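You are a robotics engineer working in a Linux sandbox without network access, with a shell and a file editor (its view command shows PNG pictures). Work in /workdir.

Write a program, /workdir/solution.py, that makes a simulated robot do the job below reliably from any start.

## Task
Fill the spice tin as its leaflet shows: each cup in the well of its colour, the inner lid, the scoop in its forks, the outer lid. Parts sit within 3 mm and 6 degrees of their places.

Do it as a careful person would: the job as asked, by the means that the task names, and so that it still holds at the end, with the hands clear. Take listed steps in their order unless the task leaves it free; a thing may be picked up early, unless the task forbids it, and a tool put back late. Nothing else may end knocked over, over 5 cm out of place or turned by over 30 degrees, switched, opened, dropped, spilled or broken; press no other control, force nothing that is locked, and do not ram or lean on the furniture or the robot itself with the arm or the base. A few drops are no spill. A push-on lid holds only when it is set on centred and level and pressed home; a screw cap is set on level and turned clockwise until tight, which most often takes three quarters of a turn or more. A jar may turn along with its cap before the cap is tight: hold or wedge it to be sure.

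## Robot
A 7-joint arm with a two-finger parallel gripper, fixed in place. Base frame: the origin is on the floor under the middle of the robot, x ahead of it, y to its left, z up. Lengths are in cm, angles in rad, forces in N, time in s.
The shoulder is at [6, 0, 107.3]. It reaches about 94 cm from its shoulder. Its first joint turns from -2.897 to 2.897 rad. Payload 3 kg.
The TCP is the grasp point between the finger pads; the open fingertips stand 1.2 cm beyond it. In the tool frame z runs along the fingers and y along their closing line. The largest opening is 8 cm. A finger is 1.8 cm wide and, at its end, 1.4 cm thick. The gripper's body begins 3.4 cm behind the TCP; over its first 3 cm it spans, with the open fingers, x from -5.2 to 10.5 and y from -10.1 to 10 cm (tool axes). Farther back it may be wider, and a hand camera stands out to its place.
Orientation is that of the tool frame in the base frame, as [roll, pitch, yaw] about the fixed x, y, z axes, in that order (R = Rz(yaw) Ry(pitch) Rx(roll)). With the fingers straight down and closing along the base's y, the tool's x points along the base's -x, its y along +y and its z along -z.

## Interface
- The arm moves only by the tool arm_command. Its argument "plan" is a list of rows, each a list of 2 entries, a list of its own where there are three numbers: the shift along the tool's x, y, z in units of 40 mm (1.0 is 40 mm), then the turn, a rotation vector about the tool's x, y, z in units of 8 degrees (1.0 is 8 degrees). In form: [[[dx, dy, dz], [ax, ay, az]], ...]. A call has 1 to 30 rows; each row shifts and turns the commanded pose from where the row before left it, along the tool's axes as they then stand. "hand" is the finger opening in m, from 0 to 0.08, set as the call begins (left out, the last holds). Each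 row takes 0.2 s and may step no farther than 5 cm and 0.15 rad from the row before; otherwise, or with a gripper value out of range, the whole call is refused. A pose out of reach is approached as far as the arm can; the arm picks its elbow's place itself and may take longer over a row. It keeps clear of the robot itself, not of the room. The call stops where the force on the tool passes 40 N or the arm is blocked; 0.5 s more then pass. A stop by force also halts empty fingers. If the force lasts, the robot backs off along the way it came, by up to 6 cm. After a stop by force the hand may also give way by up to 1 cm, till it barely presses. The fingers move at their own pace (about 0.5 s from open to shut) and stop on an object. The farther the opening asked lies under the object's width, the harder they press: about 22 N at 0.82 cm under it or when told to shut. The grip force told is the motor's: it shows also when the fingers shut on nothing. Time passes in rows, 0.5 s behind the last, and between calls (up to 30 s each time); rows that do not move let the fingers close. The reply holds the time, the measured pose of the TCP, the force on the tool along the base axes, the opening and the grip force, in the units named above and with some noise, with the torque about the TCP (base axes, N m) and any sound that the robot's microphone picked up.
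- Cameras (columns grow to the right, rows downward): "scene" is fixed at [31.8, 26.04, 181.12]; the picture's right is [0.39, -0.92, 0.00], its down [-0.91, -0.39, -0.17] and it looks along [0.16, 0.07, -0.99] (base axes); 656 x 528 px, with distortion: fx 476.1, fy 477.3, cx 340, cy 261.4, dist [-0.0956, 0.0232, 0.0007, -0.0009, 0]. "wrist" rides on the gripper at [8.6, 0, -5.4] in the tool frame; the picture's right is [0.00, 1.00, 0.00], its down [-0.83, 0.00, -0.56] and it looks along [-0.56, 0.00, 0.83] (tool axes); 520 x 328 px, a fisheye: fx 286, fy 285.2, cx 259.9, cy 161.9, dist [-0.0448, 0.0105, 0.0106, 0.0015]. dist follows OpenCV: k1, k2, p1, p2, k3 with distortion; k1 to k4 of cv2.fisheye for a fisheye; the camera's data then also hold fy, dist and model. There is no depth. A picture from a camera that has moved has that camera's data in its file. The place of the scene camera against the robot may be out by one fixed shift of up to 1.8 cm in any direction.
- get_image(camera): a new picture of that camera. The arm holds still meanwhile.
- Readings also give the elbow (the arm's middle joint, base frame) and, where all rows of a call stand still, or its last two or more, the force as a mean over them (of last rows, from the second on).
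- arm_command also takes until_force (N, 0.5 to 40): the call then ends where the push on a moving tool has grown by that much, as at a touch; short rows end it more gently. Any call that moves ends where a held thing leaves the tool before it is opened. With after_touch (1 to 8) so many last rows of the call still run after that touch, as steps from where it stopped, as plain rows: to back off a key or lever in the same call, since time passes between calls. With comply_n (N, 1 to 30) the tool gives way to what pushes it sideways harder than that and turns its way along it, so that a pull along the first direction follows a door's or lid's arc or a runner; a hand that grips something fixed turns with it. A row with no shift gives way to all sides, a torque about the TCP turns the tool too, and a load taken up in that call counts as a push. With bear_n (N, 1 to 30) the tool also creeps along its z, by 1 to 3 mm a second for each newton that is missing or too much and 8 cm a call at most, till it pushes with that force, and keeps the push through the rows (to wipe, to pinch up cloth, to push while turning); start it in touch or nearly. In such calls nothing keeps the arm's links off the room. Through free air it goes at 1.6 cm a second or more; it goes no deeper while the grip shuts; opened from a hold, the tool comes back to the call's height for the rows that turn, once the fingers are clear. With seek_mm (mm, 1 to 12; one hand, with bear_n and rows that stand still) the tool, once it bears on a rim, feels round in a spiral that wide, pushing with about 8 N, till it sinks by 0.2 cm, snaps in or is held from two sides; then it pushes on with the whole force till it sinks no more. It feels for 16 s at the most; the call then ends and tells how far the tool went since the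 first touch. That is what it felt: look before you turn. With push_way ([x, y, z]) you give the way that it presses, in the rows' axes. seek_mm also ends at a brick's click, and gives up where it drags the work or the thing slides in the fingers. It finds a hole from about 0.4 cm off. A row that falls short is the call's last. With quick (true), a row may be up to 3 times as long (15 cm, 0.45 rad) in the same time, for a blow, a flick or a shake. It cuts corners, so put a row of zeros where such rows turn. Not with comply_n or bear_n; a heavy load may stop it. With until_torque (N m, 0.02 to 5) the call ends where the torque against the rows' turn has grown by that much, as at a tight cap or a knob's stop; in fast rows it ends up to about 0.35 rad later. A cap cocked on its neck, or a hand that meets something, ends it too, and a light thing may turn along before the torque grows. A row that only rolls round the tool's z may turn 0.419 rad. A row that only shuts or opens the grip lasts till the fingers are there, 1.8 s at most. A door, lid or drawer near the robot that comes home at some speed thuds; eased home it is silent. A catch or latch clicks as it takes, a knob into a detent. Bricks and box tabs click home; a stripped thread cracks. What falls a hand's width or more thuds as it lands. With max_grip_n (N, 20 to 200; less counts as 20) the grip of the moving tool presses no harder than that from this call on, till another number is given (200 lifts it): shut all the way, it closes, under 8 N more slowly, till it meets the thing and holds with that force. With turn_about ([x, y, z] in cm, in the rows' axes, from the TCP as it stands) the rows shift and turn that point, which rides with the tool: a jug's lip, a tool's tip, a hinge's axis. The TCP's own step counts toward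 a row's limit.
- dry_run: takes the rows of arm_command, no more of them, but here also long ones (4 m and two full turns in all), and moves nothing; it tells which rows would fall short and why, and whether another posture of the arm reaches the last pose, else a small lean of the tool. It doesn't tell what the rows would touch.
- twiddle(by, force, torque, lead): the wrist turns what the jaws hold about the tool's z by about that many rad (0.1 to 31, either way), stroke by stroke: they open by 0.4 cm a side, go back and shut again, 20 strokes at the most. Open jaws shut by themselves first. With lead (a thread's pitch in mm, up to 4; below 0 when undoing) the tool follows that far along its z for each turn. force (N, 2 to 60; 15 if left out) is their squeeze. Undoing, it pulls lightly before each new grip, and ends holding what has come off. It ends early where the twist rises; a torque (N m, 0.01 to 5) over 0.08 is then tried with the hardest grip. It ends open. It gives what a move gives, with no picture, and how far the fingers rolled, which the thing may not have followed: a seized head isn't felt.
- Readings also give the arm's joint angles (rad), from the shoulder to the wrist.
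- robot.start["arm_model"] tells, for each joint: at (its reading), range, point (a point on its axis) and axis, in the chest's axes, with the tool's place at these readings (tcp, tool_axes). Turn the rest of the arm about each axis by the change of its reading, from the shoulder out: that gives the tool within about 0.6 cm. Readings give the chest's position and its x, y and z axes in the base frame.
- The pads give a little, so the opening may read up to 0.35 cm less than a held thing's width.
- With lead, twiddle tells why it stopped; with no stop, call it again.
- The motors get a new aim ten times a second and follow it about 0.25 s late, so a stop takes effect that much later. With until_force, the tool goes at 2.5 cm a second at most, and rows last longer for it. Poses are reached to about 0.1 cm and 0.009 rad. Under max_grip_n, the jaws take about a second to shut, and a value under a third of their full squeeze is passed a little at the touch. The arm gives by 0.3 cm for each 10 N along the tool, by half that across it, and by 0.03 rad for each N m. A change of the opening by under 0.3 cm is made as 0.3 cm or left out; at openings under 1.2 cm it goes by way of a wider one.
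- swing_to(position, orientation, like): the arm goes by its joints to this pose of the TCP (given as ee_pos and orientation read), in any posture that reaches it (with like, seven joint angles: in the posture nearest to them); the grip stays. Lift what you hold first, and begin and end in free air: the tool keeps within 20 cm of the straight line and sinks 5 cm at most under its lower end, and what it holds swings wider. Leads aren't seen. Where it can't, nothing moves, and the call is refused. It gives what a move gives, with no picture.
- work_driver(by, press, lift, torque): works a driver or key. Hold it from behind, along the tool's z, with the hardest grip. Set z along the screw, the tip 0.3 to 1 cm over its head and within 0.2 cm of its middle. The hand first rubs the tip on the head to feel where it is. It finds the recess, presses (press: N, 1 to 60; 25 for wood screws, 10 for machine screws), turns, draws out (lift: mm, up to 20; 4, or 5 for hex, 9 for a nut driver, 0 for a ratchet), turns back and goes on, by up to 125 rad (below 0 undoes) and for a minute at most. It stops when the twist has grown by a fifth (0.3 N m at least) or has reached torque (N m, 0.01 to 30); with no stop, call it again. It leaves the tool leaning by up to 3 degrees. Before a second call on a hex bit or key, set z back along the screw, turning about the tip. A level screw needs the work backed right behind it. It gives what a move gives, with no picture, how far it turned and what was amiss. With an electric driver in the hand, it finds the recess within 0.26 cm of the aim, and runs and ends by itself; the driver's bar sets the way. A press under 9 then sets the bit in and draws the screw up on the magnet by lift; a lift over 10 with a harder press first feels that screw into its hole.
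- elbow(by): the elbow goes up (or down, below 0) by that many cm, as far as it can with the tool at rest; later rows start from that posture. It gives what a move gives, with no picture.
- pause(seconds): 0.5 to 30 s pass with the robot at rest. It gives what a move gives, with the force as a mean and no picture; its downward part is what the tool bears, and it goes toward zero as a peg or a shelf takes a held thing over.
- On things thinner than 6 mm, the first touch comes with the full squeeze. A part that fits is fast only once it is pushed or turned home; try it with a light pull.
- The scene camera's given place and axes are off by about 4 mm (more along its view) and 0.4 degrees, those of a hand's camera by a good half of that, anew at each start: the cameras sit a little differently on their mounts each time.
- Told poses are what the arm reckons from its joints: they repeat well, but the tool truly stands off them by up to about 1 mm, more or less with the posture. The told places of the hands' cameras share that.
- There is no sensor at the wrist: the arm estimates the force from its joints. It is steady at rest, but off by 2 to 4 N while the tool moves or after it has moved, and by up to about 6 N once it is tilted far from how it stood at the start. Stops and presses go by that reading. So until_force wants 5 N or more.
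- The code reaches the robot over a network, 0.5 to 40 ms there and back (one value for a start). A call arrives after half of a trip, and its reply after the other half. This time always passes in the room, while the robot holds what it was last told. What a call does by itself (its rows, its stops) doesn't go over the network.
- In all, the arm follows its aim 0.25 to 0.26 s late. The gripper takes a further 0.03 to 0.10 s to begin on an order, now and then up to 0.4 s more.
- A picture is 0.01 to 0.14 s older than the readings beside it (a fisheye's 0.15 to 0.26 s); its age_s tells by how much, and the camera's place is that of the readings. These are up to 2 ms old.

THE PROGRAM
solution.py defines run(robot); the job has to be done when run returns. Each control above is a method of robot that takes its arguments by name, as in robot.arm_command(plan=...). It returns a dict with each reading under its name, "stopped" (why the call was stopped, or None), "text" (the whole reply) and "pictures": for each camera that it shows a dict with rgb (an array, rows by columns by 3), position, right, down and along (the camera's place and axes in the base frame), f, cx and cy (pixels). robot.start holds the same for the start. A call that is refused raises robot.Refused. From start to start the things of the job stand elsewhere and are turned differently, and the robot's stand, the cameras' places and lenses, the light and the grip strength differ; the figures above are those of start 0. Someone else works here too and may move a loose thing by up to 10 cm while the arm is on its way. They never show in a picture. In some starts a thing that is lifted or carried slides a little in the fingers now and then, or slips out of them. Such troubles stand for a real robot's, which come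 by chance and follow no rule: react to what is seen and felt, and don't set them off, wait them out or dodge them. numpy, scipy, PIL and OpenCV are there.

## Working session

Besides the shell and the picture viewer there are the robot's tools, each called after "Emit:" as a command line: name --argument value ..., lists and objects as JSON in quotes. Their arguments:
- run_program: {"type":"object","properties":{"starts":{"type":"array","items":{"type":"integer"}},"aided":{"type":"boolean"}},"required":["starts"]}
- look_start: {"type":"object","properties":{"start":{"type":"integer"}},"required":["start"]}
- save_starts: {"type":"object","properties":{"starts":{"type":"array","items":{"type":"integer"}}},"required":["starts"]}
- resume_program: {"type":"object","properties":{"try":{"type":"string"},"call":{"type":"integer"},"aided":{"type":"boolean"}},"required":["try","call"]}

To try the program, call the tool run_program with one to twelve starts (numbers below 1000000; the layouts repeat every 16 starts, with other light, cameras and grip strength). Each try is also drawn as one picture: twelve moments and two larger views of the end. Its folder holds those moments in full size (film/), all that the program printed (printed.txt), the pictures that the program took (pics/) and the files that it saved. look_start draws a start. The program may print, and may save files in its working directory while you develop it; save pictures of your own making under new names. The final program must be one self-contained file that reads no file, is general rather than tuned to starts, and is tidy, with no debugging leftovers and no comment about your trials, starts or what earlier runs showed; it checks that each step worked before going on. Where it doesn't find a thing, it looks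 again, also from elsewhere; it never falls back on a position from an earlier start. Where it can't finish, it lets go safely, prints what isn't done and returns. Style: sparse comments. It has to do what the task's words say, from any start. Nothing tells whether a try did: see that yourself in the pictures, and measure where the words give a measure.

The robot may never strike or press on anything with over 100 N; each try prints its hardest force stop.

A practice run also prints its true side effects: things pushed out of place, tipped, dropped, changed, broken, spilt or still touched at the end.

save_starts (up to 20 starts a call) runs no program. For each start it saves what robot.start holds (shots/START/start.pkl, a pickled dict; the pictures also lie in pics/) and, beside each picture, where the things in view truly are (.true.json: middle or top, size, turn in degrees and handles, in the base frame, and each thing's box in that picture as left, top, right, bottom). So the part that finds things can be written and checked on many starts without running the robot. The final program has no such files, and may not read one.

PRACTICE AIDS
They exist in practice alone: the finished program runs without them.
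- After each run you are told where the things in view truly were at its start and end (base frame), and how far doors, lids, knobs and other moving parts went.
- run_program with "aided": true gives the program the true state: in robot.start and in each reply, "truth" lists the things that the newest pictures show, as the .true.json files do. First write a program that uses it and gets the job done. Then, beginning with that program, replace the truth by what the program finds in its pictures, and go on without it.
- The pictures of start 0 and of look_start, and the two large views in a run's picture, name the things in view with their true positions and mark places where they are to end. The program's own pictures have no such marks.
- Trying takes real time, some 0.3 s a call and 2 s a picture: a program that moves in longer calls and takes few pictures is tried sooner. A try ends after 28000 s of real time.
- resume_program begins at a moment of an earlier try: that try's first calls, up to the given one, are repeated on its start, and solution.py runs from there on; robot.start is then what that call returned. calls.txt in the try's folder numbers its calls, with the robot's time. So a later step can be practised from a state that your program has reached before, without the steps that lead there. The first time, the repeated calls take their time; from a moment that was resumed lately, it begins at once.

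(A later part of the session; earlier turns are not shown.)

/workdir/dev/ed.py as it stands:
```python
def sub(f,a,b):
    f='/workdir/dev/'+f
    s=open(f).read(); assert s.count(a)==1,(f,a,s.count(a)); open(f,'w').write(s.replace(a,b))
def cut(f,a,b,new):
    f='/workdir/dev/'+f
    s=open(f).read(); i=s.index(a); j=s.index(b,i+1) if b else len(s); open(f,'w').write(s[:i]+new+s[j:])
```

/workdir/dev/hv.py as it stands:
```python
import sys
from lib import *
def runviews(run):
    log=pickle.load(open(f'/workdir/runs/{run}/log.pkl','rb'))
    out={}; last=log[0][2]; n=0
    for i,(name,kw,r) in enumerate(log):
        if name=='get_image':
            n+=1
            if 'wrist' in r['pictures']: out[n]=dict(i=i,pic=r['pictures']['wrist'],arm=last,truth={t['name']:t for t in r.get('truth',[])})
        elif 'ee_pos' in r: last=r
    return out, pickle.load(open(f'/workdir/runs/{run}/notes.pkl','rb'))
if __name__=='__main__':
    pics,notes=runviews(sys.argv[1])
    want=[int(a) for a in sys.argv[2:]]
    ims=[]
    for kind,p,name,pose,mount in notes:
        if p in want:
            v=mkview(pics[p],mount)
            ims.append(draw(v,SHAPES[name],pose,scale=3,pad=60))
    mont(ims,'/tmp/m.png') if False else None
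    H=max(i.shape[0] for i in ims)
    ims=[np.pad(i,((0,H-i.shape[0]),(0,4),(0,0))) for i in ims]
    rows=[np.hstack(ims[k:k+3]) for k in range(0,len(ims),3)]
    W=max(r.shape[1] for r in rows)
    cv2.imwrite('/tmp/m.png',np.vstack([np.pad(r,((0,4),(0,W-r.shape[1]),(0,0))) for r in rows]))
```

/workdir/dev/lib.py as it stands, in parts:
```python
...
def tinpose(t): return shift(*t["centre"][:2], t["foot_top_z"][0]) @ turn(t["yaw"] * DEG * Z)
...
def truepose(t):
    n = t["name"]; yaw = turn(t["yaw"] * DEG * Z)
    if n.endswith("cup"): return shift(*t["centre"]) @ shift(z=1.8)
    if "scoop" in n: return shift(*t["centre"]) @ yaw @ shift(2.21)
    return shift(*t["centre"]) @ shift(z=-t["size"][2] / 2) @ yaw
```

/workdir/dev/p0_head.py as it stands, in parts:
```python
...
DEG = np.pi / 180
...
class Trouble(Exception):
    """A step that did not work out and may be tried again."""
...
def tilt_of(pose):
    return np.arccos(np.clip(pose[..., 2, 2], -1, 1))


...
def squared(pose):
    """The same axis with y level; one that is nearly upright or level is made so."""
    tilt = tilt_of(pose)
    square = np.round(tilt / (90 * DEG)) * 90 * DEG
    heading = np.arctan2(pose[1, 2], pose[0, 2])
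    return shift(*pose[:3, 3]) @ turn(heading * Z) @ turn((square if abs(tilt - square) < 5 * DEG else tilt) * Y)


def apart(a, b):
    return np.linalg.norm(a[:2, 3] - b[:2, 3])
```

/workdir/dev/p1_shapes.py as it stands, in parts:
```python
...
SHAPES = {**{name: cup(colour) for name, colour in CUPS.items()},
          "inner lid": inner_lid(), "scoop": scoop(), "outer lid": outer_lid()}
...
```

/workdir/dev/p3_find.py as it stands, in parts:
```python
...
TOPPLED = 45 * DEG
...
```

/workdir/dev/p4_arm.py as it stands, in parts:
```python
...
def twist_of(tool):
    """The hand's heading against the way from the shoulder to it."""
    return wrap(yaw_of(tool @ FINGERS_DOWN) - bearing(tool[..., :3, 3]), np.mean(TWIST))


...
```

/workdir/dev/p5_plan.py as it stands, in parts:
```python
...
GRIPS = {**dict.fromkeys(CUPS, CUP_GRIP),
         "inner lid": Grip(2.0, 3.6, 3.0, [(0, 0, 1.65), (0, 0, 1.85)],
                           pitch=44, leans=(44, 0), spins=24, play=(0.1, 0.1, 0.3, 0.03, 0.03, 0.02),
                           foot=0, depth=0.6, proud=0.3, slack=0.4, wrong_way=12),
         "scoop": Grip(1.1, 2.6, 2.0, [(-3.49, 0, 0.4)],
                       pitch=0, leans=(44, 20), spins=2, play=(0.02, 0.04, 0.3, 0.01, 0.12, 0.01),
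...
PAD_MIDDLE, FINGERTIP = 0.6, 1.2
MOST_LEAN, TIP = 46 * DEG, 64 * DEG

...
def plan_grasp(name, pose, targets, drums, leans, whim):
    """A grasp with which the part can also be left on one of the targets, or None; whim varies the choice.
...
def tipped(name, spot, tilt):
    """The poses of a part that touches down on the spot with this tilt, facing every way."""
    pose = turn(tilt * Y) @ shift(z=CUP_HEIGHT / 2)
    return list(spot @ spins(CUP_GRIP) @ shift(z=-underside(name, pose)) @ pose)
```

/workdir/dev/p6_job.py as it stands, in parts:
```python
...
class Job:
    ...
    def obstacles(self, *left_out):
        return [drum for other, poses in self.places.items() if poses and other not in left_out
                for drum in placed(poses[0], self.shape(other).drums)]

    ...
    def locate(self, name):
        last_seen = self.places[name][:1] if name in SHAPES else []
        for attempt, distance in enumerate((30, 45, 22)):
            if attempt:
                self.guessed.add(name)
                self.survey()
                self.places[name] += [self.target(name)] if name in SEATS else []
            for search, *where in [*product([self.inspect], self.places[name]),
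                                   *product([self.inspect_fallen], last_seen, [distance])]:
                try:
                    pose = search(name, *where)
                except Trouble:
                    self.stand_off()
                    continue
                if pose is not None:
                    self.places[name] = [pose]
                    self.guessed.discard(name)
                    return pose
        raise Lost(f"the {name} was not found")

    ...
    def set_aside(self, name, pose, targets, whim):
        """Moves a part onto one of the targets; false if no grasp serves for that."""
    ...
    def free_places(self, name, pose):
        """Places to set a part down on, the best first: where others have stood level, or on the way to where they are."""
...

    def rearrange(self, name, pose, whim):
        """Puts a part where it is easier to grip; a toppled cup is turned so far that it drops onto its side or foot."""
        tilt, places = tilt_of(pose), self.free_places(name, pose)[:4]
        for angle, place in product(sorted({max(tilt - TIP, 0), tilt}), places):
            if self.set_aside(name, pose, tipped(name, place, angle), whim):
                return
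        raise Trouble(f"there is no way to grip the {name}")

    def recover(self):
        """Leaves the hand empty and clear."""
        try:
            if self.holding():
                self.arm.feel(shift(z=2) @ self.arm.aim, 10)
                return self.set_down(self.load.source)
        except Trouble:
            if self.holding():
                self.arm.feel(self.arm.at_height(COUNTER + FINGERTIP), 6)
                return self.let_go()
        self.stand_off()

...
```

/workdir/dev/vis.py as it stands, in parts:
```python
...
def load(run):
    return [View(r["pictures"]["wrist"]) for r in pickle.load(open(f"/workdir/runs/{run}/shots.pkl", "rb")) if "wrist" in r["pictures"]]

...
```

```bash
cd /workdir/dev && for s in 39 41; do echo == $s; grep -E "=====|fallen|TROUBLE|places|  grasp|lower" ../runs/038_start$s/debug.txt | cut -c1-200 | head -24; done; grep -m2 places ../runs/038_start36/debug.txt | cut -c1-200
```

```text
== 39
[26 p12]   grasp cardamom cup [-0.04 -0.   -0.4 ] lean 10 twist 100 stretch 62.1
[37 p14] ======== dropped cardamom cup
[71 p29] fallen cardamom cup true [67.8, 37.0, 77.1] err [-0.09 -0.01  0.  ] tilt 89.5/90 score 0.47/0.37
[114 p50] fallen cardamom cup true [67.8, 37.0, 77.1] err [-0.1  -0.02  0.03] tilt 89.3/90 score 0.53/0.42
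[114 p50] places [([63.3, 30.1], 0.22, 3.9), ([61.2, 33.8], 0.88, 4.7), ([65.0, 36.3], 0.78, 4.0), ([61.1, 36.9], 1.0, 6.2), ([62.1, 39.8], 1.0, 5.5)]
[114 p50]   grasp cardamom cup [-0.6  -0.   -1.38] lean 2 twist -75 stretch 64.0
[129 p53]   lower height 0.21 twist 3 stretch 57.7 off [ 0.01 -0.03] F [1.2, -2.2, 3.5]
[164 p68] fallen cardamom cup true [63.5, 29.9, 77.1] err [-0.07 -0.02 -0.07] tilt 91.2/91 score 0.48/0.41
[199 p85] fallen cardamom cup true [63.5, 29.9, 77.1] err [-0.06  0.01 -0.05] tilt 90.7/91 score 0.49/0.42
[199 p85] places [([61.0, 31.3], 0.78, 4.1), ([62.3, 33.7], 1.0, 5.5), ([60.4, 37.3], 1.0, 5.5), ([58.8, 35.8], 1.0, 3.8)]
[199 p85]   grasp cardamom cup [-0.6   0.   -1.38] lean 2 twist 3 stretch 57.8
[213 p88]   lower height 0.16 twist 0 stretch 56.4 off [0.12 0.04] F [2.2, -1.7, 4.8]
[248 p103] fallen cardamom cup true [61.2, 31.3, 77.1] err [-0.05  0.02 -0.07] tilt 90.6/91 score 0.57/0.46
[248 p103] places [([62.7, 32.2], 0.94, 4.7), ([60.5, 35.5], 1.0, 4.9)]
[248 p103]   grasp cardamom cup [-0.93  0.   -1.42] lean 2 twist 0 stretch 55.0
[262 p106]   lower height 0.17 twist 1 stretch 56.6 off [ 0.   -0.07] F [0.4, -1.4, 2.1]
[297 p121] fallen cardamom cup true [62.8, 32.1, 77.1] err [-0.02 -0.   -0.03] tilt 90.1/90 score 0.51/0.43
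[297 p121] places [([61.5, 35.8], 0.94, 5.8), ([60.4, 32.6], 0.82, 3.6), ([57.3, 36.8], 1.0, 3.5), ([59.6, 39.5], 1.0, 3.6)]
[297 p121]   grasp cardamom cup [-0.6  -0.   -1.38] lean 2 twist 1 stretch 58.2
[311 p124]   lower height 0.11 twist -3 stretch 59.0 off [ 0.06 -0.  ] F [1.3, -2.6, 3.3]
[346 p139] fallen cardamom cup true [61.5, 35.9, 77.1] err [-0.06  0.01 -0.08] tilt 90.6/91 score 0.51/0.43
[346 p139] places [([63.0, 36.8], 1.0, 6.0), ([61.8, 33.0], 1.0, 5.1), ([59.1, 37.3], 1.0, 4.6), ([59.5, 34.9], 1.0, 3.7), ([59.9, 39.2], 1.0, 3.9)]
[346 p139]   grasp cardamom cup [-0.6   0.   -1.38] lean 2 twist -4 stretch 59.0
[360 p142]   lower height 0.14 twist -3 stretch 60.7 off [0.06 0.07] F [-0.1, -2.2, 1.5]
== 41
[25 p12]   grasp cumin cup [-0.33  0.   -0.8 ] lean 17 twist 63 stretch 66.1
[38 p14] ======== dropped cumin cup
[72 p29] fallen cumin cup true [79.0, 34.6, 77.1] err [ 0.03 -0.    0.08] tilt 90.0/90 score 0.58/0.44
[99 p42] fallen cumin cup true [79.0, 34.6, 77.1] err [0.05 0.01 0.06] tilt 90.0/90 score 0.59/0.43
[99 p42] places [([69.3, 38.0], 0.19, 9.8), ([71.3, 25.5], 0.09, 4.9), ([68.6, 35.6], 0.27, 8.3), ([70.8, 40.6], 0.31, 12.2), ([74.3, 28.2], 0.17, 5.1)]
[99 p42]   grasp cumin cup [-0.93  0.   -1.42] lean 15 twist -68 stretch 68.0
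[113 p45]   lower height -0.48 twist -1 stretch 65.7 off [0.09 0.05] F [0.4, -0.2, 1.6]
[155 p63] fallen cumin cup true [69.0, 38.8, 76.3] err [ 0.05 -0.01  0.  ] tilt 90.1/90 score 0.48/0.32
[155 p63] places [([72.7, 27.9], 0.05, 6.6), ([61.2, 47.2], 0.28, 9.5), ([63.1, 42.4], 0.19, 6.9), ([64.3, 44.7], 0.36, 9.4), ([59.4, 43.9], 0.27, 5.7)]
[155 p63]   grasp cumin cup [-0.6  -0.   -1.38] lean 2 twist -1 stretch 67.0
[170 p66]   lower height 0.29 twist 7 stretch 65.3 off [0.08 0.02] F [-0.1, -1.3, 2.9]
[205 p81] fallen cumin cup true [72.8, 28.0, 77.1] err [-0.01 -0.06  0.06] tilt 90.1/90 score 0.51/0.37
[240 p98] fallen cumin cup true [72.8, 28.0, 77.1] err [-0.01 -0.08  0.04] tilt 90.1/90 score 0.51/0.39
[240 p98] places [([75.5, 16.9], 0.11, 4.7), ([68.8, 34.6], 0.4, 8.3), ([66.1, 37.5], 0.35, 6.5), ([71.4, 26.1], 0.37, 5.4), ([75.1, 20.8], 0.33, 3.7)]
[240 p98]   grasp cumin cup [-0.93 -0.   -1.38] lean 2 twist 7 stretch 65.3
[256 p101]   lower height 0.25 twist 1 stretch 64.4 off [-0.   -0.05] F [0.7, 1.7, 3.2]
[291 p116] fallen cumin cup true [75.6, 16.7, 77.1] err [0.04 0.01 0.  ] tilt 89.7/91 score 0.49/0.39
[326 p133] fallen cumin cup true [75.6, 16.7, 77.1] err [ 0.02  0.01 -0.01] tilt 90.0/91 score 0.49/0.39
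[326 p133] places [([70.0, 26.7], 0.31, 4.8), ([73.8, 19.0], 0.46, 5.5), ([72.5, 23.5], 0.58, 4.8), ([77.3, 13.2], 0.78, 5.4), ([73.8, 15.3], 1.0, 4.0)]
[326 p133]   grasp cumin cup [-0.6   0.   -1.38] lean 2 twist 1 stretch 64.5
[343 p136]   lower height 0.27 twist 7 stretch 62.4 off [0.04 0.09] F [0.5, -1.0, 3.6]
[378 p151] fallen cumin cup true [70.0, 26.8, 77.1] err [0.05 0.01 0.04] tilt 89.8/90 score 0.53/0.41
[378 p151] places [([74.5, 16.1], 0.14, 5.0), ([69.0, 30.8], 0.75, 8.1), ([67.8, 29.0], 0.82, 6.1), ([63.9, 36.9], 0.7, 4.3), ([75.5, 26.7], 0.56, 3.6)]
[378 p151]   grasp cumin cup [-0.93  0.   -1.38] lean 2 twist 7 stretch 62.3
[102 p44] places [([71.1, 6.0], 1.0, 7.0), ([72.7, 9.7], 0.95, 6.9), ([69.4, 9.6], 0.91, 3.8), ([66.0, 16.9], 1.0, 3.7)]
[213 p81] places [([67.3, 19.5], 0.25, 3.6), ([63.6, 18.0], 0.51, 4.4), ([53.0, 26.4], 0.89, 4.2), ([57.3, 28.3], 1.0, 5.4), ([55.1, 27.5], 1.0, 4.6)]
```

```bash
cd /workdir/dev && python - <<'E'
from ed import *
sub('p5_plan.py','MOST_LEAN, TIP = 46 * DEG, 64 * DEG','''MOST_LEAN = 46 * DEG

# For a part that stands, lies or is upside down: the tilt from which it drops onto its foot or its side.
RIGHTING = (0.0, 34 * DEG, 116 * DEG)''')
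cut('p6_job.py','    def rearrange','    def recover','''    def rearrange(self, name, pose, whim):
        """Puts a part where it is easier to grip. A toppled cup is righted, or else laid so that it can be."""
        quarters, places = round(tilt_of(pose) / (90 * DEG)), self.free_places(name, pose)[:5]
        if any(self.set_aside(name, pose, tipped(name, place, RIGHTING[quarters]), whim) for place in places):
            return
        for place in places if quarters else []:
            righted, drums = tipped(name, place, RIGHTING[quarters]), self.obstacles(name)
            handy = [rest for rest in tipped(name, place, quarters * 90 * DEG)[::3]
                     if plan_grasp(name, rest, righted, drums, GRIPS[name].leans, 0)]
            if handy and self.set_aside(name, pose, handy, whim):
                return
        raise Trouble(f"there is no way to grip the {name}")

''')
sub('p6_job.py','''            for search, *where in [*product([self.inspect], self.places[name]),
                                   *product([self.inspect_fallen], last_seen, [distance])]:
''','''            searches = [(self.inspect, guess) for guess in self.places[name] if tilt_of(guess) < TOPPLED]
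            for search, *where in searches + [(self.inspect_fallen, guess, distance) for guess in last_seen]:
''')
E
grep -n "TIP\b" p*.py; cat > t67.py <<'E'
import os; os.environ['OMP_NUM_THREADS']='1'; os.environ['OPENBLAS_NUM_THREADS']='1'
from hv import *
import time
from multiprocessing import Pool
np.set_printoptions(precision=1,suppress=True,linewidth=200)
CASES=[]
for run in ['038_start36','038_start39','038_start41','038_start42','037_start39','037_start41']:
    log=pickle.load(open(f'/workdir/runs/{run}/lite.pkl','rb')); notes=pickle.load(open(f'/workdir/runs/{run}/notes.pkl','rb'))
    TT={}; T={}; n=0
    for k,kw,r in log:
        T={**T,**{t['name']:t for t in r.get('truth',[])}}
        if k=='get_image': n+=1; TT[n]=T
    last=None
    for kind,p,name,pose,mount in notes:
        if kind=='inspect' and tilt_of(pose)>TOPPLED and (last is None or apart(last,pose)>1):
            last=pose; CASES.append((run,p,name,pose,TT[p]))
def ev(c):
    run,p,name,pose,T=c; pose=squared(pose); t0=time.time()
    j=Job.__new__(Job); j.views=[]; j.sources={}; j.seated={}
    j.places={'tin':[tinpose(T['round spice tin'])],**{n:[truepose(T['wooden spice scoop' if n=='scoop' else n])] for n in SHAPES}}; j.places[name]=[pose]
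    out=[]
    j.take=lambda n,part,tool: out.append(f"take lean {180-tilt_of(tool)/DEG:.0f} twist {twist_of(tool)/DEG:.0f}")
    j.set_down=lambda seat: out.append(f"to {seat[:2,3]} tilt {tilt_of(seat)/DEG:.0f}")
    try: j.rearrange(name,pose,0)
    except Trouble as e: out.append(str(e))
    return f"{run} {p} {name[:6]} at {pose[:2,3]} {time.time()-t0:.0f}s {out}"
if __name__=='__main__':
    with Pool(2) as p:
        for s in p.imap(ev,CASES): print(s,flush=True)
E
python t67.py
```

```text
p5_plan.py:30:PAD_MIDDLE, FINGERTIP = 0.6, 1.2
p5_plan.py:39:    fingers = [[[x, side * (gap / 2 + share * max(1.4, 1.05 + 0.52 * up)), FINGERTIP - up] for share in (0, 0.5, 1)]
p6_job.py:397:                self.arm.feel(self.arm.at_height(COUNTER + FINGERTIP), 6)
038_start36 23 cardam at [71.1  6. ] 4s ['take lean 34 twist 38', 'to [71.9  6.5] tilt 34']
038_start36 68 rose p at [59.9 16.6] 126s ['there is no way to grip the rose petal cup']
038_start39 29 cardam at [69.  35.7] 30s ['take lean 2 twist -75', 'to [62.4 38.2] tilt 90']
038_start39 62 cardam at [64.9 31. ] 2s ['take lean 18 twist 181', 'to [62.6 33. ] tilt 34']
038_start39 97 cardam at [62.7 32.2] 2s ['take lean 10 twist 180', 'to [62.9 31.2] tilt 34']
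038_start39 115 cardam at [64.3 33. ] 6s ['take lean 26 twist -3', 'to [56.2 37. ] tilt 34']
038_start39 133 cardam at [63.1 36.7] 2s ['take lean 10 twist 177', 'to [62.1 31.9] tilt 34']
038_start39 151 cardam at [64.5 37.6] 2s ['take lean 10 twist 177', 'to [62.7 33.5] tilt 34']
038_start39 169 cardam at [63.1 31.3] 3s ['take lean 18 twist 180', 'to [61.4 33.8] tilt 34']
038_start41 29 cumin  at [80.4 33.4] 17s ['take lean 15 twist -68', 'to [73.7 34.1] tilt 90']
038_start41 54 cumin  at [70.9 39. ] 2s ['take lean 10 twist 179', 'to [69.3 36. ] tilt 34']
038_start41 75 cumin  at [74.3 28.8] 2s ['take lean 18 twist 186', 'to [71.8 30.4] tilt 34']
038_start41 110 cumin  at [77.3 17.3] 4s ['take lean 10 twist 181', 'to [78.2 13.3] tilt 34']
038_start41 145 cumin  at [71.5 27.6] 3s ['take lean 30 twist 4', 'to [69.  29.7] tilt 34']
038_start41 163 cumin  at [76.2 16.5] 2s ['take lean 22 twist 2', 'to [72.3 19.1] tilt 34']
038_start42 29 turmer at [64.5 30.8] 4s ['take lean 33 twist -71', 'to [65.  31.7] tilt 34']
038_start42 70 cumin  at [52.7 24.1] 3s ['take lean 22 twist 14', 'to [61.6 24.3] tilt 34']
038_start42 94 rose p at [59.7 26.8] 5s ['take lean 42 twist -73', 'to [57.5 29.8] tilt 34']
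037_start39 29 cardam at [69.1 35.4] 25s ['take lean 2 twist -77', 'to [62.5 37.9] tilt 90']
037_start39 62 cardam at [70.5 40.4] 23s ['take lean 2 twist -44', 'to [63.9 32.7] tilt 90']
037_start39 80 cardam at [73.6 41.6] 20s ['take lean 2 twist -61', 'to [64.2 37.4] tilt 90']
037_start39 98 cardam at [76.9 45.3] 8s ['take lean 6 twist -1', 'to [70.2 45.3] tilt 90']
037_start41 29 cumin  at [78.6 30.4] 1s ['take lean 10 twist 112', 'to [71.5 31. ] tilt 34']
037_start41 54 cumin  at [80.2 35.8] 16s ['take lean 6 twist -14', 'to [73.5 35.8] tilt 90']
```

```bash
cd /workdir/dev; ls; wc -l p*.py; cat build.sh
```

```text
bak
base.py
build.sh
bundle.py
check.py
collect.py
data.py
dbg_rec.py
drops.py
ed.py
hv.py
lib.py
lv0.py
lv1.py
lying_steep.pkl
m1.py
m2.py
m3.py
m4.py
mont.py
moved.py
p0_head.py
p1_shapes.py
p2_view.py
p3_find.py
p4_arm.py
p5_plan.py
p6_job.py
pv.py
redo.py
s1.py
s2.py
scooponly.py
show.py
slip.py
slip_cups.py
slip_lids.py
t1.py
t10.py
t11.py
t12.py
t13.py
t14.py
t2.py
t20.py
t21.py
t22.py
t23.py
t24.py
t25.py
t26.py
t27.py
t28.py
t29.py
t3.py
t30.py
t31.py
t32.py
t33.py
t4.py
t40.py
t41.py
t42.py
t5.py
t50.py
t51.py
t52.py
t53.py
t54.py
t55.py
t56.py
t57.py
t58.py
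t59.py
t6.py
t60.py
t61.py
t62.py
t63.py
t64.py
t65.py
t66.py
t67.py
t7.py
t8.py
t9.py
tiltdrop.py
tiltput.py
topple.py
vis.py
x_leaf.py
x_reach.py
   91 p0_head.py
  139 p1_shapes.py
  132 p2_view.py
  165 p3_find.py
  151 p4_arm.py
  117 p5_plan.py
  495 p6_job.py
   15 pv.py
 1305 total
#!/bin/bash
cd /workdir/dev
if [ "$1" = final ]; then cat p[0-9]_*.py > ../solution.py; else cat p[0-9]_*.py dbg_rec.py $1 > ../solution.py; fi
python -m py_compile ../solution.py && wc -l ../solution.py
```

```bash
cd /workdir/dev; cat p6*.py
```

```text
# ---------------------------------------------------------------- the job

SEATS = {**{name: well @ shift(z=CUP_HEIGHT) for name, well in WELLS.items()},
         "inner lid": shift(z=4.25), "scoop": shift(2.19, FORKS_Y, 1.57), "outer lid": shift(z=3.65)}
SWEEP = [(40, 36, 112, 12), (13, 36, 112, 12), (-13, 36, 112, 12), (-40, 36, 112, 12),
         (-30, 52, 110, 25), (0, 52, 110, 25), (30, 52, 110, 25)]
LAYERS = ["inner lid", "scoop", "outer lid"]
CLEAR_HEIGHT = 89.0

# hold: the part's pose in the tool's axes; source: where it was taken from
Load = namedtuple("Load", "name hold source")


class Job:
    def __init__(self, robot):
        self.robot, self.arm = robot, Arm(robot)
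        self.mount = np.zeros(6)
        self.places = {}  # likely poses of the tin and of the loose parts
        self.guessed = {"tin", *SHAPES}  # those not yet seen closely
        self.sources = {}  # where the parts were first taken from
        self.seated = {}  # poses of the finished parts, in the tin's axes
        self.views = []
        self.surveys = 0
        self.load = None

    def shape(self, name):
        return tin(self.seated) if name == "tin" else SHAPES[name]

    def tin_pose(self):
        pose = self.places["tin"][0]
        return shift(*pose[:2, 3], COUNTER) @ turn(yaw_of(pose) * Z)

    def target(self, name):
        base = self.tin_pose() @ self.seated["inner lid"] if name == "scoop" else self.tin_pose()
        return base @ SEATS[name]

    def in_tin(self, pose):
        return any(apart(pose, place) < 8.5 for place in self.places["tin"][:1])

    def obstacles(self, *left_out):
        return [drum for other, poses in self.places.items() if poses and other not in left_out
                for drum in placed(poses[0], self.shape(other).drums)]

    def room_at(self, name, pose):
        return min(apart(drum.pose, pose) - drum.radius for drum in self.obstacles(name))

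    # ------------------------------------------------------------ looking

    def look(self):
        picture = self.robot.get_image(camera="wrist")["pictures"]["wrist"]
        return View(picture, self.mount, placed(self.arm.pose, finger_drums(self.arm.gap)))

    def look_at(self, pose, twist, distance, pitch=28):
        self.arm.unwind()
        self.arm.move(view_pose(pose[:3, 3], twist * DEG, pitch * DEG, distance))
        return self.look()

    def screen(self, drums):
        for view in self.views:
            view.blockers += drums

    def survey(self):
        """Sweeps over the counter where the scene camera points, and notes likely places of the guessed parts.

        The tin looks like a lid and an empty well like its cup, so places in the tin come last.
        """
        scene = self.robot.start["pictures"]["scene"]
        aimed = scene["position"] + scene["along"] * (BOARD - scene["position"][2]) / scene["along"][2]
        aside = (0, 12, -12)[self.surveys % 3]
        self.surveys += 1
        self.views = []
        for way, radius, height, pitch in SWEEP:
            heading = bearing(aimed) + (way + aside) * DEG
            eye = apply(shift(*SHOULDER[:2]) @ turn(heading * Z), [radius, 0, height])
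            self.arm.move(tool_pose(eye, heading, pitch * DEG - CAMERA_PITCH) @ shift(*-CAMERA_PLACE))
            self.views.append(self.look())
        for name in ["tin", *SHAPES]:
            if name in self.guessed:
                shape = self.shape(name)
                poses = in_range(spot(shape, self.views, flat(shape.level)))
                poses.sort(key=lambda pose: name != "tin" and self.in_tin(pose))
                self.places[name] = poses[:3] or self.places.get(name, [])

    def inspect(self, name, guess):
        """Looks closely from two sides, and follows the part if it has moved; None if it is not about."""
        shape = self.shape(name)
        levels = flat(shape.level)
        if name != "tin" and apart(guess, self.tin_pose()) < 10 + max(shape.radii):
            levels += flat(guess[2, 3] if guess[2, 3] > shape.level + 1 else shape.level + 3.5)
        for _ in range(3):
            middle = guess @ shift(z=shape.rise)
            self.views = [self.look_at(middle, twist, 16 + max(shape.radii) * 0.8) for twist in (-35, 35)]
            self.screen(self.obstacles(name, "tin", *self.guessed))
            poses = (confirm(shape, pose, self.views) for pose in spot(shape, self.views, levels)[:2])
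            pose = next((pose for pose in poses if pose is not None), None)
            if pose is not None and apart(pose, guess) < 4:
                return pose
            poses = in_range([pose] if pose is not None else spot(shape, [self.look_at(middle, 0, 32, 20)], levels))
            if not poses:
                return None
            guess = poses[0]
        return None

    def look_round(self, name, guess, distance):
        """Likely poses of a dropped part, from three sides; steeply where the tin's wall is in the way."""
        shape, middle = SHAPES[name], shift(*guess[:2, 3], BOARD + CUP_RADIUS)
        pitch = 20 if name in CUPS and self.in_tin(guess) else 42
        self.views = [self.look_at(middle, twist, distance + max(shape.radii), pitch) for twist in (-75, 0, 75)]
        if name not in CUPS:
            return in_range(spot_fallen(shape, self.views, guess))
        self.screen(self.obstacles(name, *self.guessed))
        return [pose for pose in in_range(spot_fallen(shape, self.views, guess))
                if not within(self.obstacles(name), apply(pose, -CUP_HEIGHT / 2 * Z), 1)]

    def inspect_fallen(self, name, guess, distance):
        """Looks for a dropped part from afar, then closely at the likeliest places; None if it is not about."""
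        for place in self.look_round(name, guess, distance)[:3]:
            with suppress(Trouble):
                for pose in self.look_round(name, place, 18)[:2]:
                    pose = confirm(SHAPES[name], pose, self.views)
                    if pose is not None:
                        return pose
        return None

    def locate(self, name):
        last_seen = self.places[name][:1] if name in SHAPES else []
        for attempt, distance in enumerate((30, 45, 22)):
            if attempt:
                self.guessed.add(name)
                self.survey()
                self.places[name] += [self.target(name)] if name in SEATS else []
            searches = [(self.inspect, guess) for guess in self.places[name] if tilt_of(guess) < TOPPLED]
            for search, *where in searches + [(self.inspect_fallen, guess, distance) for guess in last_seen]:
                try:
                    pose = search(name, *where)
                except Trouble:
                    self.stand_off()
                    continue
                if pose is not None:
                    self.places[name] = [pose]
                    self.guessed.discard(name)
                    return pose
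        raise Lost(f"the {name} was not found")

    def check_neighbours(self, *poses):
        """Makes sure of the parts that are only guessed to be near these poses; false if there are none."""
        near = [name for name in SHAPES if name in self.guessed
                and any(apart(guess, pose) < 20 for guess, pose in product(self.places[name][:1], poses))]
        for name in near:
            self.locate(name)
        return bool(near)

    def calibrate(self):
        """Learns how the camera sits on the hand, from a sweep and from views all round the tin."""
        shape = self.shape("tin")
        for _ in range(3):
            self.survey()
            if self.places["tin"]:
                guess = self.tin_pose()
                views = [self.look_at(guess @ shift(z=2.4), *view) for view in [(-80, 21), (10, 25, 15), (100, 21)]]
                pose, _ = fit(shape, guess, views + self.views, (1, 1, 0.05, 0.002, 0.002, 0.1),
                              reaches=(10, 8, 6, 4, 3, 2, 1.5, 1.5), calibrate=True)
                if confirm(shape, pose, views) is not None:
                    self.mount, self.places["tin"] = views[0].mount, [pose]
                    self.guessed.discard("tin")
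                    return
        raise Lost("the tin was not found")

    def refit_tin(self, views):
        """Brings the tin's pose up to date; false if it is not about where it was."""
        shape = self.shape("tin")
        pose, score = fit(shape, self.tin_pose(), views, (0.3, 0.3, 0.05, 0.003, 0.003, 0.02))
        if score > shape.bar:
            self.places["tin"] = [pose]
        return score > shape.bar

    def look_in_hand(self):
        """Measures how the part sits in the fingers; gives the view, with the part as a blocker."""
        self.check_grip()
        name, hold, _ = self.load
        view, play = self.look(), np.array(GRIPS[name].play)
        pose, score = polish(SHAPES[name], self.arm.pose @ hold, [view], play, play * (play > 0.045))
        if score > 0.3:
            self.load = self.load._replace(hold=inverse(self.arm.pose) @ pose)
        view.blockers += placed(self.arm.pose @ self.load.hold, SHAPES[name].drums)
        return view

    def follow_tin(self):
        """Checks the tin while a part is held over it; false if it has moved."""
        if self.refit_tin([self.look_in_hand()]):
            return True
        self.arm.move(shift(z=8) @ self.arm.aim)
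        view, shape = self.look_in_hand(), self.shape("tin")
        if self.refit_tin([view]):
            return True
        poses = spot(shape, [view], flat(shape.level))
        pose = confirm(shape, poses[0], [view]) if poses else None
        if pose is None:
            self.start_over()
        self.places["tin"] = [pose]
        return False

    def peek_past_lid(self):
        """The inner lid hides what is under it, so the tin is checked from beside."""
        (name, hold, source), view, shape, last = self.load, self.look_in_hand(), self.shape("tin"), self.tin_pose()
        way = bearing(last[:3, 3])
        side = np.copysign(14, wrap(bearing(source[:3, 3]) - way))
        beside = shift(*last[:2, 3], CLEAR_HEIGHT - 2) @ turn(way * Z) @ shift(y=side)

        def worth(tool):
            shown = len(view.outline(shape, self.arm.pose @ inverse(tool) @ last)[0])
            return reachable(tool, spare=1) * shown / (1 + abs(twist_of(tool)) / 20)

        self.carry(max(beside @ spins(GRIPS[name]) @ inverse(hold), key=worth) @ hold)
        if not self.refit_tin([self.look_in_hand()]) or apart(self.tin_pose(), last) > 0.4:
            self.start_over()

    def start_over(self):
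        self.set_down(self.load.source)
        self.locate("tin")
        raise Trouble("the tin had moved")

    # ------------------------------------------------------------ handling

    def take(self, name, pose, tool):
        grip, shape, grasp = GRIPS[name], SHAPES[name], inverse(pose) @ tool
        up = pose[:3, 2] if tilt_of(pose) < TOPPLED else Z
        self.arm.move(shift(z=7) @ tool)
        self.arm.fingers(grip.opening)
        self.arm.move(shift(*3.5 * up) @ tool)
        pose, score = fit(shape, pose, [self.look()], (0.15, 0.15, 0.05, 0.01, 0.01, min(0.02, shape.spread[5])))
        if score < 0.35:
            raise Trouble(f"the {name} has moved")
        tool, hold = pose @ grasp, inverse(grasp)
        self.arm.move(shift(*3 * up) @ tool)
        if self.arm.feel(tool, 8) and self.arm.miss(tool) > 0.3:
            raise Trouble(f"the way down to the {name} is blocked")
        self.arm.settle(tool)
        hold[[0, 2], 3] = (inverse(self.arm.pose) @ pose)[[0, 2], 3]
        self.arm.fingers(0)
        if self.arm.gap > grip.width + 0.5:
            self.arm.fingers(grip.opening)
            raise Trouble(f"the fingers did not close on the {name}")
        self.load = Load(name, hold, pose)
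        self.sources.setdefault(name, pose)
        self.look_in_hand()

    def holding(self):
        """Whether a part is in the fingers; one that has left them is to be sought below them."""
        if self.load and self.arm.gap < 0.5 * GRIPS[self.load.name].width:
            name, hold, _ = self.load
            self.places[name], self.load = [shift(*(self.arm.pose @ hold)[:2, 3], SHAPES[name].level)], None
        return self.load is not None

    def check_grip(self):
        if not self.holding():
            raise Trouble("the fingers are empty")

    def carry(self, seat):
        """Takes the held part to over the seat, no higher than it takes to clear what is on the way."""
        name, hold, _ = self.load
        start, radius = self.arm.aim @ hold, max(SHAPES[name].radii)
        route = np.linspace(start[:2, 3], seat[:2, 3], 12)
        tops = [apply(drum.pose, drum.height * Z)[2] for drum in self.obstacles(name)
                if np.linalg.norm(route - drum.pose[:2, 3], axis=1).min() < drum.radius + radius + 7]
        height = max(tops + [COUNTER + 4.8]) + 1.2 + 0.15 * radius
        for part, pace in [(start, 1.5), (seat, 2.5)]:
            self.arm.move(shift(z=max(height - underside(name, part), 0)) @ part @ inverse(hold), pace)
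            self.check_grip()

    def lookout(self, seat):
        """A pose near the seat, and within reach, in which the held scoop does not hide its forks."""
        tools = [seat @ inverse(self.load.hold) @ offset for offset in (shift(-5.5), shift(y=4), shift(y=-4))]
        return min(tools, key=lambda tool: max(stretch_of(tool), STRETCH[1] - 3)) @ self.load.hold

    def line_up(self):
        """Brings the held part just over its place; gives the pose that it is to end in."""
        name = self.load.name
        for _ in range(3):
            target = self.target(name)
            way = inverse(target) @ plan_seat(name, self.load.hold, [target], self.obstacles(name))
            self.carry(self.lookout(target @ way) if name == "scoop" else target @ way)
            if name == "inner lid" or self.follow_tin():
                seat = self.target(name) @ way
                if self.arm.feel(shift(z=GRIPS[name].depth + 1.2) @ seat @ inverse(self.load.hold), 10):
                    raise Trouble("the way down to the tin was cut short")
                self.look_in_hand()
                return seat
        raise Trouble("the tin keeps moving")

    def lower(self, seat):
        """Lowers the part till it bears; gives how high over the seat it stands."""
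        tool, depth = seat @ inverse(self.load.hold), GRIPS[self.load.name].depth
        self.arm.settle(shift(z=depth + 0.6) @ tool)
        for force in (6, 9):
            touched = self.arm.feel(self.arm.at_height(tool[2, 3] - 1), force, stride=0.15)
            self.check_grip()
            height = self.arm.pose[2, 3] - tool[2, 3]
            if height < 0.25:
                break
        return height if touched else -np.inf

    def let_go(self):
        name, hold, _ = self.load
        self.arm.fingers(GRIPS[name].release)
        self.places[name], self.load = [self.arm.pose @ hold], None
        self.stand_off()

    def stand_off(self):
        self.arm.feel(shift(z=2.5) @ self.arm.aim, 10)
        self.arm.move(self.arm.at_height(max(self.arm.aim[2, 3], CLEAR_HEIGHT)))
        self.arm.fingers(8)

    def set_down(self, seat):
        self.carry(seat)
        self.look_in_hand()
        self.lower(seat)
        self.let_go()

    def deliver(self, name, pose, tool):
        self.take(name, pose, tool)
        if name == "inner lid":
            self.peek_past_lid()
        for nudge in [(0, 0), (0, 0), (0, 0.12), (0, -0.12), (0.12, 0), (-0.12, 0)]:
            height = self.lower(self.line_up() @ shift(*nudge))
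            if height < -0.6:
                break
            if height < GRIPS[name].proud:
                if name == "outer lid":
                    self.arm.feel(shift(z=-2) @ self.arm.aim, 20, stride=0.15)
                return self.let_go()
        raise Trouble(f"the {name} does not go into its place")

    def slide_scoop(self, pose):
        """Draws the scoop along its forks by the bowl, where the fingers can't catch a prong."""
        tools = pose @ spins(GRIPS["scoop"]) @ shift(z=0.3) @ FINGERS_DOWN @ shift(z=-PAD_MIDDLE)
        tool = tools[awkwardness(tools, 3.4, []).argmin()]
        self.arm.move(shift(z=4) @ tool)
        self.arm.fingers(3.4)
        if self.arm.feel(tool, 8) and self.arm.miss(tool) > 0.3:
            raise Trouble("the way down to the scoop is blocked")
        self.arm.settle(tool)
        self.arm.fingers(0)
        self.arm.settle(shift(*(self.target("scoop") - pose)[:2, 3]) @ self.arm.pose)
        self.arm.fingers(3.4)
        self.stand_off()

    def set_aside(self, name, pose, targets, whim):
        """Moves a part onto one of the targets; false if no grasp serves for that."""
        drums = self.obstacles(name)
        grasp = plan_grasp(name, pose, targets, drums, GRIPS[name].leans, whim)
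        if grasp is None:
            return False
        part, tool = grasp
        seat = plan_seat(name, inverse(tool) @ part, targets, drums)
        self.take(name, part, tool)
        self.set_down(seat)
        return True

    def free_places(self, name, pose):
        """Places to set a part down on, the best first: where others have stood level, or on the way to where they are."""
        here = shift(*pose[:2, 3], BOARD)
        vacant = [shift(*source[:2, 3], underside(other, source))
                  for other, source in self.sources.items() if tilt_of(source) < 3 * DEG]
        others = vacant + [poses[0] for poses in self.places.values() if poses]
        toward = [shift(*far * unit((other - here)[:2, 3])) @ here
                  for other, far in product(others, (0, 4, 8, 12)) if far < apart(other, here)]
        rated = [(0.2, place) for place in vacant] + [(unevenness(self.views, place), place) for place in toward]
        size = np.abs(SHAPES[name].edges[:, :2]).max()
        return best_apart([(4 - 1.5 * uneven + 0.1 * min(self.room_at(name, place) - size, 7) - 0.01 * apart(place, here)
                            - 0.04 * max(apart(place, shift(*SHOULDER)) - 65, 0), place)
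                           for uneven, place in rated if self.room_at(name, place) > size + 1.2])

    def rearrange(self, name, pose, whim):
        """Puts a part where it is easier to grip. A toppled cup is righted, or else laid so that it can be."""
        quarters, places = round(tilt_of(pose) / (90 * DEG)), self.free_places(name, pose)[:5]
        if any(self.set_aside(name, pose, tipped(name, place, RIGHTING[quarters]), whim) for place in places):
            return
        for place in places if quarters else []:
            righted, drums = tipped(name, place, RIGHTING[quarters]), self.obstacles(name)
            handy = [rest for rest in tipped(name, place, quarters * 90 * DEG)[::3]
                     if plan_grasp(name, rest, righted, drums, GRIPS[name].leans, 0)]
            if handy and self.set_aside(name, pose, handy, whim):
                return
        raise Trouble(f"there is no way to grip the {name}")

    def recover(self):
        """Leaves the hand empty and clear."""
        try:
            if self.holding():
                self.arm.feel(shift(z=2) @ self.arm.aim, 10)
                return self.set_down(self.load.source)
        except Trouble:
            if self.holding():
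                self.arm.feel(self.arm.at_height(COUNTER + FINGERTIP), 6)
                return self.let_go()
        self.stand_off()

    # ------------------------------------------------------------ steps

    def in_place(self, name, pose):
        grip, shape = GRIPS[name], SHAPES[name]
        if "lid" not in name and apart(pose, self.target(name)) < 2:
            self.screen(placed(pose, shape.drums))
            self.refit_tin(self.views)
        error = step_to(self.target(name), pose)
        level = tilt_of(pose) < min(0.23 / max(shape.radii), 6 * DEG)
        straight = abs(error[5]) < 2.5 * DEG or not grip.wrong_way
        return np.hypot(*error[:2]) < grip.slack and abs(error[2]) < 0.27 and level and straight

    def in_forks(self, pose):
        error = np.abs(step_to(self.target("scoop"), pose))
        return (error < [1.5, 0.25, 0.27, 0.2, 0.1, 0.1]).all()

    def put(self, name):
        """Works on a part till it is seen to sit in its place."""
        for attempt in range(10):
            try:
                pose = self.locate(name)
                if self.in_place(name, pose):
                    self.seated[name] = SEATS[name] if name in CUPS else inverse(self.tin_pose()) @ levelled(pose)
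                    del self.places[name]
                    return
                if name == "scoop" and self.in_forks(pose):
                    self.slide_scoop(pose)
                    continue
                pose, whim = squared(pose) if name in CUPS else pose, 0.3 * attempt
                grasp = plan_grasp(name, pose, [self.target(name)], self.obstacles(name), (GRIPS[name].pitch, 0), whim)
                if grasp is not None:
                    self.deliver(name, *grasp)
                elif not self.check_neighbours(pose, self.target(name)):
                    self.rearrange(name, pose, whim)
            except Trouble as trouble:
                print(f"Another try at the {name}: {trouble}.")
                self.recover()
        raise Lost(f"the {name} could not be put in its place")

    def undisturbed(self):
        """Whether the inner lid and the scoop, seen through the outer lid's glass, still sit as they should."""
        poses = {name: self.tin_pose() @ self.seated[name] for name in LAYERS}
        self.screen(placed(poses["outer lid"], SHAPES["outer lid"].drums))
        for name in ("scoop", "inner lid"):
            poses[name] = polish(SHAPES[name], poses[name], self.views,
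                                 (0.4, 0.4, 0.05, 0.01, 0.01, 0.05), (0.2, 0.1, 0, 0, 0, 0.03)).pose
            self.screen(placed(poses[name], SHAPES[name].drums))
        turned = wrap(yaw_of(poses["inner lid"]) - yaw_of(self.tin_pose()))
        return apart(poses["inner lid"] @ SEATS["scoop"], poses["scoop"]) < 0.25 and abs(turned) < 4.5 * DEG

    def reopen(self):
        """Takes the outer lid off again, so that what lies under it can be put right."""
        for name in LAYERS:
            self.places[name] = [self.tin_pose() @ self.seated.pop(name)]
        self.guessed.add("scoop")
        for attempt in range(4):
            try:
                pose = self.locate("outer lid")
                if not self.in_tin(pose):
                    return
                self.set_aside("outer lid", pose, [self.sources["outer lid"]], 0.3 * attempt)
            except Trouble:
                self.recover()
        raise Lost("the outer lid could not be taken off again")

    def work(self):
        self.arm.fingers(8)
        self.calibrate()
        middle, *ring_cups = CUPS
        for name in [middle, *ring_cups[::2], *ring_cups[1::2]]:
            with suppress(Lost):
                self.put(name)
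        for name in CUPS:
            if name not in self.seated:
                self.put(name)
        for attempt in range(3):
            if attempt:
                print("Something has shifted under the outer lid, so it comes off again.")
                self.reopen()
            for name in LAYERS:
                self.put(name)
            if self.undisturbed():
                return
        del self.seated["scoop"]
        raise Lost("the scoop does not stay in its place")


def run(robot):
    job = Job(robot)
    try:
        job.work()
    except (Trouble, Lost) as trouble:
        print(f"Stopped: {trouble}. Not done: {', '.join(name for name in SHAPES if name not in job.seated)}.")
    with suppress(Trouble):
        job.recover()
```

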